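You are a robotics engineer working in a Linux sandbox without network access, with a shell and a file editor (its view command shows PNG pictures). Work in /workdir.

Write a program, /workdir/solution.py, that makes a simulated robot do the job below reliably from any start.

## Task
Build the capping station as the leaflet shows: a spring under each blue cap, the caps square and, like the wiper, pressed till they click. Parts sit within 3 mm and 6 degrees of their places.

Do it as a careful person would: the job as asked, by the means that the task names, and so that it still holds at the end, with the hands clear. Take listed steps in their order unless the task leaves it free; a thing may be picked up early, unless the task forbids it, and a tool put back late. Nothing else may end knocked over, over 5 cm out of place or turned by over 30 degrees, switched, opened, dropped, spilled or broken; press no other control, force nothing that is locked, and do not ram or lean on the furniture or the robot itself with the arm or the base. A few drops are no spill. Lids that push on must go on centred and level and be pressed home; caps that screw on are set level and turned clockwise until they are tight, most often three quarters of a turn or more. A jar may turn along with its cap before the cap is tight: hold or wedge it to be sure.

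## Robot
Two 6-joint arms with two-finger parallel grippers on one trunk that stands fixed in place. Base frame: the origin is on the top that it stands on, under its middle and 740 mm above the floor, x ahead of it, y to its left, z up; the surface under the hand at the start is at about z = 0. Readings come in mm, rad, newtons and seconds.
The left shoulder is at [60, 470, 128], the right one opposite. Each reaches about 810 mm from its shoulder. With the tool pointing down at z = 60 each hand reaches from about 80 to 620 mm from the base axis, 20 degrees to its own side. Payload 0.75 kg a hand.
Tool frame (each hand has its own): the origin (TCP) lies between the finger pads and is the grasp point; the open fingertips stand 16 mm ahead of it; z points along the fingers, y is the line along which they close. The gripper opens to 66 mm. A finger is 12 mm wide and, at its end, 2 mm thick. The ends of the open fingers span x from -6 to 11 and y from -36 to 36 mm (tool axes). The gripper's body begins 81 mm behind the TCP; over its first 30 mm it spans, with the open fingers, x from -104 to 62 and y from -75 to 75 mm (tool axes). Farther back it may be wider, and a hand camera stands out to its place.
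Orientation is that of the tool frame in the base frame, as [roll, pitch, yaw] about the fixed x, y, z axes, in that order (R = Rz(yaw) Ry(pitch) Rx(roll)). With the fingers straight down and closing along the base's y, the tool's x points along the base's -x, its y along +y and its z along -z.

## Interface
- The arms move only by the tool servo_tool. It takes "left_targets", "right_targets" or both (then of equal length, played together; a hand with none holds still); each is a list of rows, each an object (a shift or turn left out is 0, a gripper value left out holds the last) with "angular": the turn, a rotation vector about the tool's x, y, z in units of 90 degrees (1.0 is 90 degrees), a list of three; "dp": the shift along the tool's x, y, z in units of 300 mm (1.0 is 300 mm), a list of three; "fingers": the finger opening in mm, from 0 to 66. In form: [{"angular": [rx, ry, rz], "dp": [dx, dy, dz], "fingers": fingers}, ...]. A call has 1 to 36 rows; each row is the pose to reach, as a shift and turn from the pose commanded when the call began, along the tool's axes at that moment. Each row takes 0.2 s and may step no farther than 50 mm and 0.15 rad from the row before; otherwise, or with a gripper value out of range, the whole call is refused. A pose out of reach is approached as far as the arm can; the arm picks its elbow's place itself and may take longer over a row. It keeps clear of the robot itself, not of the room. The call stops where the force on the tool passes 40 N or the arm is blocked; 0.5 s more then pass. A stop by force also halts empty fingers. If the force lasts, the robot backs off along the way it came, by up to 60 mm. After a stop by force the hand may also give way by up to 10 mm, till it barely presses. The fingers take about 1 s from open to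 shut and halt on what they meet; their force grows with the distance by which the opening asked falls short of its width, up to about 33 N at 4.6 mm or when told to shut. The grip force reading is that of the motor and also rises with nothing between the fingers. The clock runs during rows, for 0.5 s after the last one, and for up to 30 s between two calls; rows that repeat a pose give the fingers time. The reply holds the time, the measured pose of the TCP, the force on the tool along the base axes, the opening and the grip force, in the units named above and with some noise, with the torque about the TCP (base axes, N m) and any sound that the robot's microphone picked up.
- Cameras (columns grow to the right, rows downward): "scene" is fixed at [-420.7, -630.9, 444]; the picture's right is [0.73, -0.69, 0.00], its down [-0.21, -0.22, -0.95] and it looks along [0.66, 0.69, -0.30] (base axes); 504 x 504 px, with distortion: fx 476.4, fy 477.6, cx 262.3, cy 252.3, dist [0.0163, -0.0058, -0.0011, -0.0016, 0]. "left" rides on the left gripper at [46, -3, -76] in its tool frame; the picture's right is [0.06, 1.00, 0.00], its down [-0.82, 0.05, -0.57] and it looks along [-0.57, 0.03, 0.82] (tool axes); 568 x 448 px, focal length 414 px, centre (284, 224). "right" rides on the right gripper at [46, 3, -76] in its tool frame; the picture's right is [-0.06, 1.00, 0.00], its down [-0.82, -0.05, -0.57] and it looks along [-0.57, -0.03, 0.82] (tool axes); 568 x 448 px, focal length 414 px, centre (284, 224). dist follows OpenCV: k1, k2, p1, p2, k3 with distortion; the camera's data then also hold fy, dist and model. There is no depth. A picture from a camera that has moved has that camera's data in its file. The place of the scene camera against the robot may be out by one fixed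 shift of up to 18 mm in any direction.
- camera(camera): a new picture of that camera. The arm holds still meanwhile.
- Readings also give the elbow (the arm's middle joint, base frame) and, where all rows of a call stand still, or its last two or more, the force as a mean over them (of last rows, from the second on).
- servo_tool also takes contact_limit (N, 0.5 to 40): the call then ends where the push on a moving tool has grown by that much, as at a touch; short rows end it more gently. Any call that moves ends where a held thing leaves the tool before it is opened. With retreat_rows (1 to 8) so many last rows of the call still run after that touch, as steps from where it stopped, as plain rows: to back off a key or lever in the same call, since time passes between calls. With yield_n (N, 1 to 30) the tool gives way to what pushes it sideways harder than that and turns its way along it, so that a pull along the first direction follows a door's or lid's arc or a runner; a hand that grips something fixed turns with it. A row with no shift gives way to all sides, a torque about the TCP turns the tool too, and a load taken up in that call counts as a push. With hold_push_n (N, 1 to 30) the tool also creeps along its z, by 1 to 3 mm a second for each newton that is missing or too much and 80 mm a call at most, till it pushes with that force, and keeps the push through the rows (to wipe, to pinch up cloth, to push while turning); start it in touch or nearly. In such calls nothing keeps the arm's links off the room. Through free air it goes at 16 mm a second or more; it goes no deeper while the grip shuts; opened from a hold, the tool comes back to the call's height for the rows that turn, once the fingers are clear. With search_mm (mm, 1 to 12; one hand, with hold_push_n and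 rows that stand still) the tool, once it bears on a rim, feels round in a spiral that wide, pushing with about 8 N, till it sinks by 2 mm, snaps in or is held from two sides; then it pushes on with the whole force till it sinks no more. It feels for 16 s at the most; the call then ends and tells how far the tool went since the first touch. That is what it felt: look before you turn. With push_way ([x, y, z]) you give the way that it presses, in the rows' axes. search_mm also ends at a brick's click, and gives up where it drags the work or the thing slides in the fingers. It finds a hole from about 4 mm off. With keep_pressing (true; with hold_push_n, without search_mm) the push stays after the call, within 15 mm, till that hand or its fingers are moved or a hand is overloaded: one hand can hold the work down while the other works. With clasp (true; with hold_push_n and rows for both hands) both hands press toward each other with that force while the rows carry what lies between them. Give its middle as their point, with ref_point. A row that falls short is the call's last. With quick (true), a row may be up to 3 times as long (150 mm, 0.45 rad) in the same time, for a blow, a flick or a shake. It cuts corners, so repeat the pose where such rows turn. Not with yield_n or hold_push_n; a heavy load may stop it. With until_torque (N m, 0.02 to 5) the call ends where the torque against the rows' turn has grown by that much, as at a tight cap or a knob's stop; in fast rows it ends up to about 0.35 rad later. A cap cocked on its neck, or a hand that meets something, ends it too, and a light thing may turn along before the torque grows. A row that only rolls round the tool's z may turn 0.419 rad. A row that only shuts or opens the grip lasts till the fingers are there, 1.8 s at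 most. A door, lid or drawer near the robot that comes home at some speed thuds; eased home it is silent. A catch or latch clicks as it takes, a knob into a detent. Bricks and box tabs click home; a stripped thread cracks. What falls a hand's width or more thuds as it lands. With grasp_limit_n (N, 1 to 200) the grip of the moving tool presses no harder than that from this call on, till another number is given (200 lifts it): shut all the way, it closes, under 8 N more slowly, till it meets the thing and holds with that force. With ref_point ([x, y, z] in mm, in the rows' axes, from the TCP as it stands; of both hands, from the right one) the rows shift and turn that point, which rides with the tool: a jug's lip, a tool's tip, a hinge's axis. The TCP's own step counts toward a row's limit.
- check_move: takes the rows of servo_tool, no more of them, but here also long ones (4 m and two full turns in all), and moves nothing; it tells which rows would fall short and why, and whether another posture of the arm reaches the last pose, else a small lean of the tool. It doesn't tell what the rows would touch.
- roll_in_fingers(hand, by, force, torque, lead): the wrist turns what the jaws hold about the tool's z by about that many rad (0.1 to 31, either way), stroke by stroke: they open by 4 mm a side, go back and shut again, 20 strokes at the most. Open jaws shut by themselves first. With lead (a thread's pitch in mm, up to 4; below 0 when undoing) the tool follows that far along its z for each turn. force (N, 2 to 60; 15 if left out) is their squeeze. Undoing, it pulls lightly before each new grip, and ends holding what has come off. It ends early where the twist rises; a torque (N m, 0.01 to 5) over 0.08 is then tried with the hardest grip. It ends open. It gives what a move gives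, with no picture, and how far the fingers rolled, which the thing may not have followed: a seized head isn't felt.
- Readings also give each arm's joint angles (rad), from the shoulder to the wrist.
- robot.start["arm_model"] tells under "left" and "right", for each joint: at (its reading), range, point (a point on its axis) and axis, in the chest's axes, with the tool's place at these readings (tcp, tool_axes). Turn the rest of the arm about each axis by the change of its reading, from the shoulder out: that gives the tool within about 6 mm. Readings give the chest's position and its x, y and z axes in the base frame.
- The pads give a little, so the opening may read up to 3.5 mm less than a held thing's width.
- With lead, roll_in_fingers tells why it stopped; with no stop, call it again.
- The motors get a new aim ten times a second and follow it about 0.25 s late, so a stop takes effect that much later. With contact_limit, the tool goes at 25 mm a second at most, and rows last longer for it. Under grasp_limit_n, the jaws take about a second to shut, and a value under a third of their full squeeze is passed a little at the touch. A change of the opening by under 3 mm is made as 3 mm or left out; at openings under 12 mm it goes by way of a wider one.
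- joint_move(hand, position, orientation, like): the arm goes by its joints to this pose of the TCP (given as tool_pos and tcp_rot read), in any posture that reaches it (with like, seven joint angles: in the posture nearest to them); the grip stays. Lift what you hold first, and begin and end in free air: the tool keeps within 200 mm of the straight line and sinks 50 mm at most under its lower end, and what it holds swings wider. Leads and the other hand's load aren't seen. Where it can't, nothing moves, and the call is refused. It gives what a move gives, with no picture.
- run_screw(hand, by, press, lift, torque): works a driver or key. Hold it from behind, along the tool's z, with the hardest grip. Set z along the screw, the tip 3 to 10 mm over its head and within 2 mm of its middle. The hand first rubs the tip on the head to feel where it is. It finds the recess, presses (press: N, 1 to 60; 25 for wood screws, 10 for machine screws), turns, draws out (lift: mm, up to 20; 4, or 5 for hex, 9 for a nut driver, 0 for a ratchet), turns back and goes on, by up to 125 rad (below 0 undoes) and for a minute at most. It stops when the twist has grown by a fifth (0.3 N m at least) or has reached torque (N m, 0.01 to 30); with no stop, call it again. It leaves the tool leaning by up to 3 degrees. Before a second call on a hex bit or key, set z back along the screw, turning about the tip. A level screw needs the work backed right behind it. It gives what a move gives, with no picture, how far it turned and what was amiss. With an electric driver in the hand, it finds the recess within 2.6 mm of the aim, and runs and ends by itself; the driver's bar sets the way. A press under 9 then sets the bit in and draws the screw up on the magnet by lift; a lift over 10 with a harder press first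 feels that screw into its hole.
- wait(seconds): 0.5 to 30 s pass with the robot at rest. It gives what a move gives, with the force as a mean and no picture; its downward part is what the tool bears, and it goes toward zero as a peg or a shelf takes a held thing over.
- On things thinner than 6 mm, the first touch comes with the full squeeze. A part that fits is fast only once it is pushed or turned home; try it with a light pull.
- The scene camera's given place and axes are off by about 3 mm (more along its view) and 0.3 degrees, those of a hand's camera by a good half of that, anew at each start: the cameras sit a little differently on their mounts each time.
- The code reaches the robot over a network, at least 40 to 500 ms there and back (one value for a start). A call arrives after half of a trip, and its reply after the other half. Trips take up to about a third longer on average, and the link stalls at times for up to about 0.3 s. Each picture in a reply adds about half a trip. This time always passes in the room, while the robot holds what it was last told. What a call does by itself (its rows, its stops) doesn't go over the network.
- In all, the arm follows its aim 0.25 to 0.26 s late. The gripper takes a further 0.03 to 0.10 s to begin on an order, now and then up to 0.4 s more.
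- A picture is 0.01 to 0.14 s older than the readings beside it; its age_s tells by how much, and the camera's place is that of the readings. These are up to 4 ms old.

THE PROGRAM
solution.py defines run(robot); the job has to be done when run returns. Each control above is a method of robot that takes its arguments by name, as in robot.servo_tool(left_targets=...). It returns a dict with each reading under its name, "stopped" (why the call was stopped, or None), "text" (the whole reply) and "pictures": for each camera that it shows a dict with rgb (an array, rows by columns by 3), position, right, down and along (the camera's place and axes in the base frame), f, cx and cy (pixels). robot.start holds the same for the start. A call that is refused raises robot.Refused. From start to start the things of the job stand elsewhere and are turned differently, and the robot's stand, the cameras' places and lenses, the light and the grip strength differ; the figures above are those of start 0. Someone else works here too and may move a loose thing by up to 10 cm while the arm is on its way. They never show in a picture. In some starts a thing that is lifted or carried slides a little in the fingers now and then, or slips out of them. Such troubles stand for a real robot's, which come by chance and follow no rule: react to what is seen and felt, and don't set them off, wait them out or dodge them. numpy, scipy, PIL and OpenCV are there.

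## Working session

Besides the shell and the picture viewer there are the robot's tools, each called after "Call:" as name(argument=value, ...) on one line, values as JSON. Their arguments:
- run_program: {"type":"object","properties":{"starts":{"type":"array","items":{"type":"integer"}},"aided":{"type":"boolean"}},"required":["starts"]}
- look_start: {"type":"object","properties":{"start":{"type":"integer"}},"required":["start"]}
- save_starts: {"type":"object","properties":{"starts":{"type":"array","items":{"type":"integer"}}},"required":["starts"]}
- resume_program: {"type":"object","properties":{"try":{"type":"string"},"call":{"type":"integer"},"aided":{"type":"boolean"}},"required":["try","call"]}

Start 0 reads:
clock: 0.0
left_tool_pos: [287.1, 11.5, 219.3]
left_tcp_rot: [3.12, -0.011, 3.133]
left_wrist_force: [-1.0, -0.2, -0.2]
left_moment: [0.01, 0.02, 0.01]
left_opening: 65.9
left_finger_force: 0.0
left_joint angles: [1.11, 0.654, 0.0, 0.614, 0.002, 1.897, 1.101]
left_elbow: [161.9, 263.9, 330.1]
right_tool_pos: [332.4, -299.0, 292.4]
right_tcp_rot: [-3.137, -0.016, -3.138]
right_wrist_force: [-0.3, 0.0, -1.2]
right_moment: [-0.01, -0.03, 0.03]
right_opening: 65.9
right_finger_force: 0.1
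right_joint angles: [0.559, -0.094, 0.0, 1.466, 0.005, 1.787, 0.555]
right_elbow: [86.1, -453.9, 432.1]
chest position: [0.1, 0.1, 127.9]
chest axes: [[1.0, -0.0002, 0.0], [0.0002, 1.0, 0.0], [0.0, 0.0, 1.0]]
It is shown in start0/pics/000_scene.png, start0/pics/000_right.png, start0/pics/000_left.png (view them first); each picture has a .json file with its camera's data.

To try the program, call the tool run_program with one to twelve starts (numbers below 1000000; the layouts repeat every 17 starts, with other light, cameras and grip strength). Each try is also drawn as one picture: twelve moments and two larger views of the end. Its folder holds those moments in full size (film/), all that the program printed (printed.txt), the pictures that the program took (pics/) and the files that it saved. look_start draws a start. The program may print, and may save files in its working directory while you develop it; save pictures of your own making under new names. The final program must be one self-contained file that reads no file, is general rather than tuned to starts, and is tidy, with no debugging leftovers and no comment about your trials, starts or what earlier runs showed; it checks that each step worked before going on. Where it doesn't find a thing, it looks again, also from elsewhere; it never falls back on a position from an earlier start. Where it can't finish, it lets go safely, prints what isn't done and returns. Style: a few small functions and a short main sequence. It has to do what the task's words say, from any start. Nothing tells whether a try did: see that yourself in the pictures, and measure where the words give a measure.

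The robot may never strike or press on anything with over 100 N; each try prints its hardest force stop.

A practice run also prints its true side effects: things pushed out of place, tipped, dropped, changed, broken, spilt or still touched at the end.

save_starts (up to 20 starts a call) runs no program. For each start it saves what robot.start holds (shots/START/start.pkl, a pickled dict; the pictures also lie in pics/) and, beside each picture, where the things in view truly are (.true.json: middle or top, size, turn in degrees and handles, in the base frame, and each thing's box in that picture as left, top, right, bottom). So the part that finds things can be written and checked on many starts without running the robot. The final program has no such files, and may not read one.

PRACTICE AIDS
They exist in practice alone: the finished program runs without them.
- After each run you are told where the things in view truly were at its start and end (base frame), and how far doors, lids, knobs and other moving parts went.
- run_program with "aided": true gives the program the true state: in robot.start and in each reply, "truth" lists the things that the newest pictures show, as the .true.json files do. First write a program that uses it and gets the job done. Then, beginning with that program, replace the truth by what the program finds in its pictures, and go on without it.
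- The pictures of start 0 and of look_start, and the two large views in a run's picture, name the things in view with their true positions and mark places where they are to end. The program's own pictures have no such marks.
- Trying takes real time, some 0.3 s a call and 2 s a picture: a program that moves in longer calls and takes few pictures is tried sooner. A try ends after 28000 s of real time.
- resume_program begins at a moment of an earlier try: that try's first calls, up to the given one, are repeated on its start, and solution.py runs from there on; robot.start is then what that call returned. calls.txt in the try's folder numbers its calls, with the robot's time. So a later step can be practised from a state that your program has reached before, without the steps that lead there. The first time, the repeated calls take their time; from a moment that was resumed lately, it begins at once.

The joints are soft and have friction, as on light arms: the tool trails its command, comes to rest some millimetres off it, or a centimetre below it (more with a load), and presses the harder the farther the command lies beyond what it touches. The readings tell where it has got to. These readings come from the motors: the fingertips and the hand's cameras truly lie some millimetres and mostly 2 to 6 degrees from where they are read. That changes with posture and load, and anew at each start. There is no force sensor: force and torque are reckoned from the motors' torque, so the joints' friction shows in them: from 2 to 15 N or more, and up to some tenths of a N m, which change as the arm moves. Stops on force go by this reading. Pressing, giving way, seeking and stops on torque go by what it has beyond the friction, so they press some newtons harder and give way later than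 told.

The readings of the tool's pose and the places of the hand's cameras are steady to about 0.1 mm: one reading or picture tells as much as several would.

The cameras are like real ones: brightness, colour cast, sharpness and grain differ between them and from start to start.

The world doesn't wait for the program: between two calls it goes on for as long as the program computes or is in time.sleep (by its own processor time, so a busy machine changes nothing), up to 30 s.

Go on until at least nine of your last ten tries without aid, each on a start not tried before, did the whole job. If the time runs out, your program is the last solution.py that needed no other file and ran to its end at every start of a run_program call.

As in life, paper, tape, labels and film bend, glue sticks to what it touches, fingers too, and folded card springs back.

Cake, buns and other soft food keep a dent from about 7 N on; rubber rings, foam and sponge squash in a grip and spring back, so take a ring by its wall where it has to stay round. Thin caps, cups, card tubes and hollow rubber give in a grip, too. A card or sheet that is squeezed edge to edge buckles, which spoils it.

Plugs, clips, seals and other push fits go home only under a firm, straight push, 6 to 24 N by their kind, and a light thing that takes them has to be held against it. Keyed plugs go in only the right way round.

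```bash
cd /workdir; ls -laR . | head -60; cat start0/pics/*.json; python3 -c "import numpy, scipy, cv2; print(numpy.__version__, scipy.__version__, cv2.__version__)"; nproc; free -g
```

```text
.:
total 16
drwxr-xr-x  4 agent agent 4096 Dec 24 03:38 .
drwxr-xr-x 22 root  root  4096 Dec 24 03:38 ..
drwxr-xr-x  2 agent agent 4096 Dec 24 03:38 pics
drwxr-xr-x  3 agent agent 4096 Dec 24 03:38 start0

./pics:
total 8
drwxr-xr-x 2 agent agent 4096 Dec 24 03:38 .
drwxr-xr-x 4 agent agent 4096 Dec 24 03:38 ..

./start0:
total 12
drwxr-xr-x 3 agent agent 4096 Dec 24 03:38 .
drwxr-xr-x 4 agent agent 4096 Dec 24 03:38 ..
drwxr-xr-x 2 agent agent 4096 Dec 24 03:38 pics

./start0/pics:
total 964
drwxr-xr-x 2 agent agent   4096 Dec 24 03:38 .
drwxr-xr-x 3 agent agent   4096 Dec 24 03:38 ..
-rw-r--r-- 1 agent agent    192 Jan  1  1970 000_left.json
-rw-r--r-- 1 agent agent 377397 Jan  1  1970 000_left.png
-rw-r--r-- 1 agent agent    198 Jan  1  1970 000_right.json
-rw-r--r-- 1 agent agent 250569 Jan  1  1970 000_right.png
-rw-r--r-- 1 agent agent    276 Jan  1  1970 000_scene.json
-rw-r--r-- 1 agent agent 329641 Jan  1  1970 000_scene.png
{"position": [241.4, 7.7, 295.9], "right": [-0.0505, 0.9984, 0.022], "down": [0.8231, 0.0291, 0.5671], "along": [0.5656, 0.0468, -0.8234], "f": 414.1, "cx": 284.0, "cy": 224.0, "age_s": 0.042}{"position": [287.3, -295.0, 369.2], "right": [0.0572, 0.9984, -0.0055], "down": [0.8255, -0.0442, 0.5626], "along": [0.5614, -0.0368, -0.8267], "f": 414.1, "cx": 284.0, "cy": 224.0, "age_s": 0.053}{"position": [-420.7, -630.9, 444.0], "right": [0.726, -0.6876, 0.0], "down": [-0.2059, -0.2174, -0.9541], "along": [0.6561, 0.6927, -0.2994], "f": 476.4, "cx": 262.3, "cy": 252.3, "fy": 477.6, "dist": [0.0163, -0.0058, -0.0011, -0.0016, 0], "model": "radial", "age_s":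 0.073}2.3.5 1.16.1 4.12.0
2
               total        used        free      shared  buff/cache   available
Mem:               3           0           3           0           0           3
Swap:              0           0           0
```

View /workdir/start0/pics/000_scene.png

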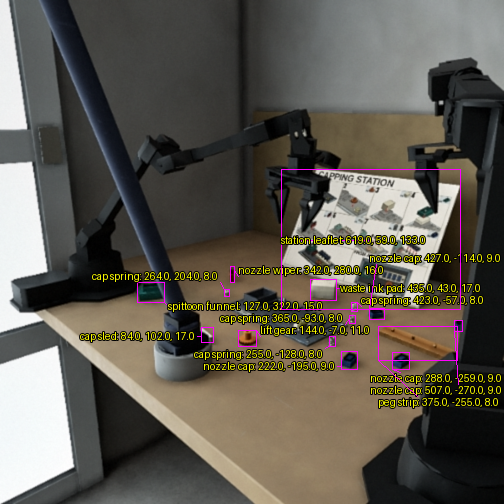

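View /workdir/start0/pics/000_right.png

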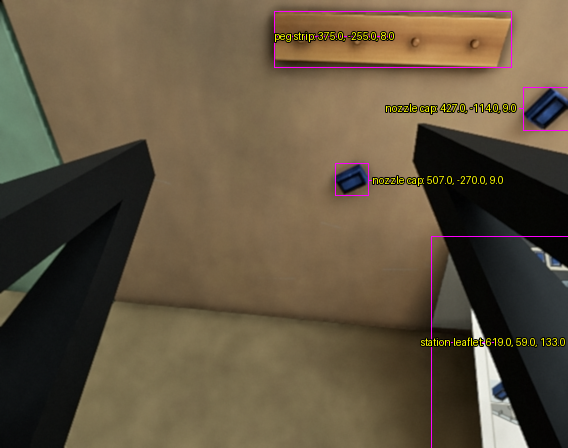

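View /workdir/start0/pics/000_left.png

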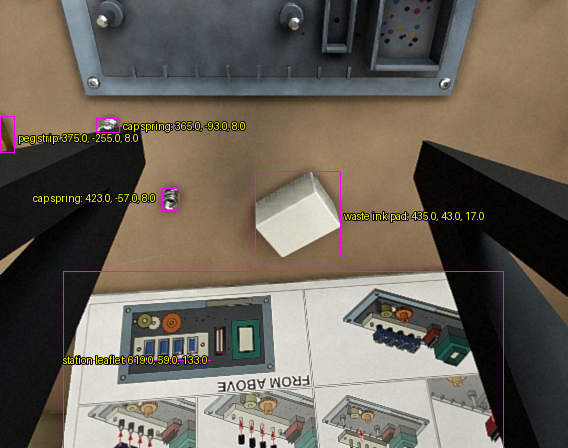

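Call:
save_starts(starts=[0,1,2,3,4,5,6,7,8,9,10,11,12,13,14,15,16])

```text
shots/0: start.pkl, pics/000_scene.true.json, pics/000_right.true.json, pics/000_left.true.json
shots/1: start.pkl, pics/000_scene.true.json, pics/000_right.true.json, pics/000_left.true.json
shots/2: start.pkl, pics/000_scene.true.json, pics/000_right.true.json, pics/000_left.true.json
shots/3: start.pkl, pics/000_scene.true.json, pics/000_right.true.json, pics/000_left.true.json
shots/4: start.pkl, pics/000_scene.true.json, pics/000_right.true.json, pics/000_left.true.json
shots/5: start.pkl, pics/000_scene.true.json, pics/000_right.true.json, pics/000_left.true.json
shots/6: start.pkl, pics/000_scene.true.json, pics/000_right.true.json, pics/000_left.true.json
shots/7: start.pkl, pics/000_scene.true.json, pics/000_right.true.json, pics/000_left.true.json
shots/8: start.pkl, pics/000_scene.true.json, pics/000_right.true.json, pics/000_left.true.json
shots/9: start.pkl, pics/000_scene.true.json, pics/000_right.true.json, pics/000_left.true.json
shots/10: start.pkl, pics/000_scene.true.json, pics/000_right.true.json, pics/000_left.true.json
shots/11: start.pkl, pics/000_scene.true.json, pics/000_right.true.json, pics/000_left.true.json
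shots/12: start.pkl, pics/000_scene.true.json, pics/000_right.true.json, pics/000_left.true.json
shots/13: start.pkl, pics/000_scene.true.json, pics/000_right.true.json, pics/000_left.true.json
shots/14: start.pkl, pics/000_scene.true.json, pics/000_right.true.json, pics/000_left.true.json
shots/15: start.pkl, pics/000_scene.true.json, pics/000_right.true.json, pics/000_left.true.json
shots/16: start.pkl, pics/000_scene.true.json, pics/000_right.true.json, pics/000_left.true.json
```

Call:
look_start(start=1)

```text
clock: 0.0
left_tool_pos: [341.5, 88.1, 220.6]
left_tcp_rot: [3.126, -0.012, 3.136]
left_wrist_force: [-0.2, 0.5, -0.6]
left_moment: [0.05, -0.02, 0.0]
left_opening: 66.0
left_finger_force: 0.2
left_joint angles: [0.935, 0.442, 0.0, 0.972, 0.0, 1.747, 0.93]
left_elbow: [168.0, 323.0, 374.0]
right_tool_pos: [340.9, -240.7, 222.1]
right_tcp_rot: [-3.131, -0.018, 3.136]
right_wrist_force: [0.8, -0.1, 0.0]
right_moment: [-0.01, 0.01, -0.01]
right_opening: 66.0
right_finger_force: 0.0
right_joint angles: [0.682, 0.024, 0.0, 1.562, 0.003, 1.576, 0.688]
right_elbow: [111.9, -427.9, 427.1]
chest position: [0.1, 0.0, 128.1]
chest axes: [[1.0, 0.0, 0.0], [0.0, 1.0, 0.0], [0.0, 0.0, 1.0]]
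pictures: runs/002_start1/pics/000_scene.png, runs/002_start1/pics/000_right.png, runs/002_start1/pics/000_left.png
```

```bash
cd /workdir; ls -R shots/0 runs; cat shots/0/pics/000_scene.true.json; echo; cat shots/0/pics/000_left.true.json; echo; python3 -c "
import pickle
d=pickle.load(open('shots/0/start.pkl','rb'))
for k,v in d.items():
    if k=='pictures':
        for c,p in v.items(): print(c,{a:(b if a!='rgb' else b.shape) for a,b in p.items()})
    else: print(k,':',v)
"
```

```text
runs:
002_start1

runs/002_start1:
pics

runs/002_start1/pics:
000_left.json
000_left.png
000_right.json
000_right.png
000_scene.json
000_scene.png

shots/0:
pics
start.pkl

shots/0/pics:
000_left.json
000_left.png
000_left.true.json
000_right.json
000_right.png
000_right.true.json
000_scene.json
000_scene.png
000_scene.true.json
{"time_s": 0.0, "things": [{"name": "lift gear", "centre": [144.0, -7.0, 11.0], "size": [36.0, 36.0, 22.0], "yaw": -115.0, "tilt": 0, "foot_top_z": [0.0, 22.0], "box": [238, 330, 256, 346]}, {"name": "waste ink pad", "centre": [435.0, 43.0, 17.0], "size": [40.0, 56.0, 34.0], "yaw": -146.0, "tilt": 0, "foot_top_z": [0.0, 34.0], "box": [310, 279, 336, 300]}, {"name": "spittoon funnel", "centre": [127.0, 322.0, 15.0], "size": [47.0, 63.0, 30.0], "yaw": 64.0, "tilt": 0, "foot_top_z": [0.0, 30.0], "box": [137, 282, 164, 302]}, {"name": "cap sled", "centre": [84.0, 102.0, 17.0], "size": [124.0, 40.0, 34.0], "yaw": -99.0, "tilt": 0, "foot_top_z": [0.0, 34.0], "box": [201, 327, 213, 342]}, {"name": "cap spring", "centre": [264.0, 204.0, 8.0], "size": [12.0, 12.0, 15.0], "yaw": 101.0, "tilt": 0, "foot_top_z": [0.0, 15.0], "box": [224, 289, 229, 296]}, {"name": "cap spring", "centre": [255.0, -128.0, 8.0], "size": [12.0, 12.0, 15.0], "yaw": -20.0, "tilt": 0, "foot_top_z":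 [0.0, 15.0], "box": [329, 336, 335, 346]}, {"name": "cap spring", "centre": [423.0, -57.0, 8.0], "size": [12.0, 12.0, 15.0], "yaw": 28.0, "tilt": 0, "foot_top_z": [0.0, 15.0], "box": [351, 302, 357, 311]}, {"name": "cap spring", "centre": [365.0, -93.0, 8.0], "size": [12.0, 12.0, 15.0], "yaw": 170.0, "tilt": 0, "foot_top_z": [0.0, 15.0], "box": [349, 315, 355, 323]}, {"name": "nozzle wiper", "centre": [342.0, 280.0, 16.0], "size": [12.0, 40.0, 32.0], "yaw": 140.0, "tilt": 0, "foot_top_z": [0.0, 32.0], "box": [230, 266, 234, 282]}, {"name": "nozzle cap", "centre": [288.0, -259.0, 9.0], "size": [18.0, 28.0, 17.0], "yaw": 89.0, "tilt": 0, "foot_top_z": [0.0, 17.0], "box": [392, 352, 409, 369]}, {"name": "nozzle cap", "centre": [427.0, -114.0, 9.0], "size": [18.0, 28.0, 17.0], "yaw": 60.0, "tilt": 0, "foot_top_z": [0.0, 17.0], "box": [369, 308, 384, 319]}, {"name": "nozzle cap", "centre": [507.0, -270.0, 9.0], "size": [18.0, 28.0, 17.0], "yaw": 34.0, "tilt": 0, "foot_top_z": [0.0, 17.0], "box": [454, 320, 462, 331]}, {"name": "nozzle cap", "centre": [222.0, -195.0, 9.0], "size": [18.0, 28.0, 17.0], "yaw": -78.0, "tilt": 0, "foot_top_z": [0.0, 17.0], "box": [341, 351, 357, 369]}, {"name": "peg strip", "centre": [375.0, -255.0, 8.0], "size": [180.0, 36.0, 16.0], "yaw": -90.0, "tilt": 0, "foot_top_z": [0.0, 16.0], "box": [378, 326, 457, 360]}, {"name": "station leaflet", "centre": [619.0, 59.0, 133.0], "size": [420.0, 193.0, 265.0], "yaw": -87.0, "tilt": 0, "foot_top_z": [0.0, 265.0], "box": [281, 169, 460, 309]}]}
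{"time_s": 0.0, "things": [{"name": "lift gear", "centre": [144.0, -7.0, 11.0], "size": [36.0, 36.0, 22.0], "yaw": -115.0, "tilt": 0, "foot_top_z": [0.0, 22.0]}, {"name": "waste ink pad", "centre": [435.0, 43.0, 17.0], "size": [40.0, 56.0, 34.0], "yaw": -146.0, "tilt": 0, "foot_top_z": [0.0, 34.0], "box": [255, 171, 340, 257]}, {"name": "spittoon funnel", "centre": [127.0, 322.0, 15.0], "size": [47.0, 63.0, 30.0], "yaw": 64.0, "tilt": 0, "foot_top_z": [0.0, 30.0]}, {"name": "cap sled", "centre": [84.0, 102.0, 17.0], "size": [124.0, 40.0, 34.0], "yaw": -99.0, "tilt": 0, "foot_top_z": [0.0, 34.0]}, {"name": "cap spring", "centre": [264.0, 204.0, 8.0], "size": [12.0, 12.0, 15.0], "yaw": 101.0, "tilt": 0, "foot_top_z": [0.0, 15.0]}, {"name": "cap spring", "centre": [255.0, -128.0, 8.0], "size": [12.0, 12.0, 15.0], "yaw": -20.0, "tilt": 0, "foot_top_z": [0.0, 15.0]}, {"name": "cap spring", "centre": [423.0, -57.0, 8.0], "size": [12.0, 12.0, 15.0], "yaw": 28.0, "tilt": 0, "foot_top_z": [0.0, 15.0], "box": [162, 188, 179, 210]}, {"name": "cap spring", "centre": [365.0, -93.0, 8.0], "size": [12.0, 12.0, 15.0], "yaw": 170.0, "tilt": 0, "foot_top_z": [0.0, 15.0], "box": [96, 118, 119, 132]}, {"name": "nozzle wiper", "centre": [342.0, 280.0, 16.0], "size": [12.0, 40.0, 32.0], "yaw": 140.0, "tilt": 0, "foot_top_z": [0.0, 32.0]}, {"name": "nozzle cap", "centre": [288.0, -259.0, 9.0], "size": [18.0, 28.0, 17.0], "yaw": 89.0, "tilt": 0, "foot_top_z": [0.0, 17.0]}, {"name": "nozzle cap", "centre": [427.0, -114.0, 9.0], "size": [18.0, 28.0, 17.0], "yaw": 60.0, "tilt": 0, "foot_top_z": [0.0, 17.0]}, {"name": "nozzle cap", "centre": [507.0, -270.0, 9.0], "size": [18.0, 28.0, 17.0], "yaw": 34.0, "tilt": 0, "foot_top_z": [0.0, 17.0]}, {"name": "nozzle cap", "centre": [222.0, -195.0, 9.0], "size":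 [18.0, 28.0, 17.0], "yaw": -78.0, "tilt": 0, "foot_top_z": [0.0, 17.0]}, {"name": "peg strip", "centre": [375.0, -255.0, 8.0], "size": [180.0, 36.0, 16.0], "yaw": -90.0, "tilt": 0, "foot_top_z": [0.0, 16.0], "box": [0, 116, 14, 152]}, {"name": "station leaflet", "centre": [619.0, 59.0, 133.0], "size": [420.0, 193.0, 265.0], "yaw": -87.0, "tilt": 0, "foot_top_z": [0.0, 265.0], "box": [63, 271, 503, 448]}]}
stopped : None
text : clock: 0.0
left_tool_pos: [287.1, 11.5, 219.3]
left_tcp_rot: [3.12, -0.011, 3.133]
left_wrist_force: [-1.0, -0.2, -0.2]
left_moment: [0.01, 0.02, 0.01]
left_opening: 65.9
left_finger_force: 0.0
left_joint angles: [1.11, 0.654, 0.0, 0.614, 0.002, 1.897, 1.101]
left_elbow: [161.9, 263.9, 330.1]
right_tool_pos: [332.4, -299.0, 292.4]
right_tcp_rot: [-3.137, -0.016, -3.138]
right_wrist_force: [-0.3, 0.0, -1.2]
right_moment: [-0.01, -0.03, 0.03]
right_opening: 65.9
right_finger_force: 0.1
right_joint angles: [0.559, -0.094, 0.0, 1.466, 0.005, 1.787, 0.555]
right_elbow: [86.1, -453.9, 432.1]
chest position: [0.1, 0.1, 127.9]
chest axes: [[1.0, -0.0002, 0.0], [0.0002, 1.0, 0.0], [0.0, 0.0, 1.0]]
clock : 0.0
left_tool_pos : [287.1, 11.5, 219.3]
left_tcp_rot : [3.12, -0.011, 3.133]
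left_wrist_force : [-1.0, -0.2, -0.2]
left_moment : [0.01, 0.02, 0.01]
left_opening : 65.9
left_finger_force : 0.0
left_joint angles : [1.11, 0.654, 0.0, 0.614, 0.002, 1.897, 1.101]
left_elbow : [161.9, 263.9, 330.1]
right_tool_pos : [332.4, -299.0, 292.4]
right_tcp_rot : [-3.137, -0.016, -3.138]
right_wrist_force : [-0.3, 0.0, -1.2]
right_moment : [-0.01, -0.03, 0.03]
right_opening : 65.9
right_finger_force : 0.1
right_joint angles : [0.559, -0.094, 0.0, 1.466, 0.005, 1.787, 0.555]
right_elbow : [86.1, -453.9, 432.1]
chest position : [0.1, 0.1, 127.9]
chest axes : [[1.0, -0.0002, 0.0], [0.0002, 1.0, 0.0], [0.0, 0.0, 1.0]]
scene {'position': array([-420.7, -630.9,  444. ]), 'right': array([ 0.726 , -0.6876,  0.    ]), 'down': array([-0.2059, -0.2174, -0.9541]), 'along': array([ 0.6561,  0.6927, -0.2994]), 'f': 476.4, 'cx': 262.3, 'cy': 252.3, 'fy': 477.6, 'dist': array([ 0.0163, -0.0058, -0.0011, -0.0016,  0.    ]), 'model': 'radial', 'age_s': 0.073, 'rgb': (504, 504, 3)}
right {'position': array([ 287.3, -295. ,  369.2]), 'right': array([ 0.0572,  0.9984, -0.0055]), 'down': array([ 0.8255, -0.0442,  0.5626]), 'along': array([ 0.5614, -0.0368, -0.8267]), 'f': 414.1, 'cx': 284.0, 'cy': 224.0, 'age_s': 0.053, 'rgb': (448, 568, 3)}
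left {'position': array([241.4,   7.7, 295.9]), 'right': array([-0.0505,  0.9984,  0.022 ]), 'down': array([0.8231, 0.0291, 0.5671]), 'along': array([ 0.5656,  0.0468, -0.8234]), 'f': 414.1, 'cx': 284.0, 'cy': 224.0, 'age_s': 0.042, 'rgb': (448, 568, 3)}
arm_model : {'left': {'at': [1.11055, 0.65467, 0.0, 0.61366, 0.00105, 1.89752, 1.102], 'range': [[-3.05433, 3.05433], [-1.81514, 1.22173], [0.0, 0.0], [0.03491, 3.10669], [-3.05433, 3.05433], [-1.8326, 2.19911], [-3.05433, 3.05433]], 'point': [[60.0, 470.0, -48.0], [60.0, 470.0, 0.0], [60.0, 470.0, 0.0], [162.1, 264.0, 201.7], [246.9, 93.0, 261.3], [289.3, 7.4, 291.1], [288.1, 9.6, 186.4]], 'axis': [[0.0, 0.0, -1.0], [0.896, 0.4442, 0.0], [0.0, 0.0, 0.0], [0.896, 0.4442, 0.0], [-0.424, 0.8553, -0.2979], [0.8961, 0.4439, -0.0011], [0.0117, -0.0212, 0.9997]], 'slides': [False, False, False, False, False, False, False], 'tcp': [287.1, 11.7, 91.4], 'tool_axes': [[-0.9999, 0.008, 0.0111], [0.0082, 0.9997, 0.0211], [-0.0109, 0.0212, -0.9997]]}, 'right': {'at': [0.55816, -0.09442, 0.0, 1.4652, 0.00471, 1.78757, 0.55467], 'range': [[-3.05433, 3.05433], [-1.81514, 1.22173], [0.0, 0.0], [0.03491, 3.10669], [-3.05433, 3.05433], [-1.8326, 2.19911], [-3.05433, 3.05433]], 'point': [[60.0, -470.0, -48.0], [60.0, -470.0, 0.0], [60.0, -470.0, 0.0], [86.3, -453.6, 304.3], [252.6, -349.8, 344.0], [335.7, -297.9, 363.9], [334.0, -298.4, 259.2]], 'axis': [[0.0, 0.0, 1.0], [-0.5296, 0.8482, 0.0], [0.0, 0.0, 0.0], [-0.5296, 0.8482, 0.0], [0.8314, 0.519, 0.1986], [-0.5304, 0.8477, 0.0047], [-0.0167, -0.0049, -0.9998]], 'slides': [False, False, False, False, False, False, False], 'tcp': [332.4, -298.9, 164.2], 'tool_axes': [[-0.9999, -0.0036, 0.016], [-0.0037, 1.0, -0.0049], [-0.0159, -0.0049, -0.9999]]}}
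```

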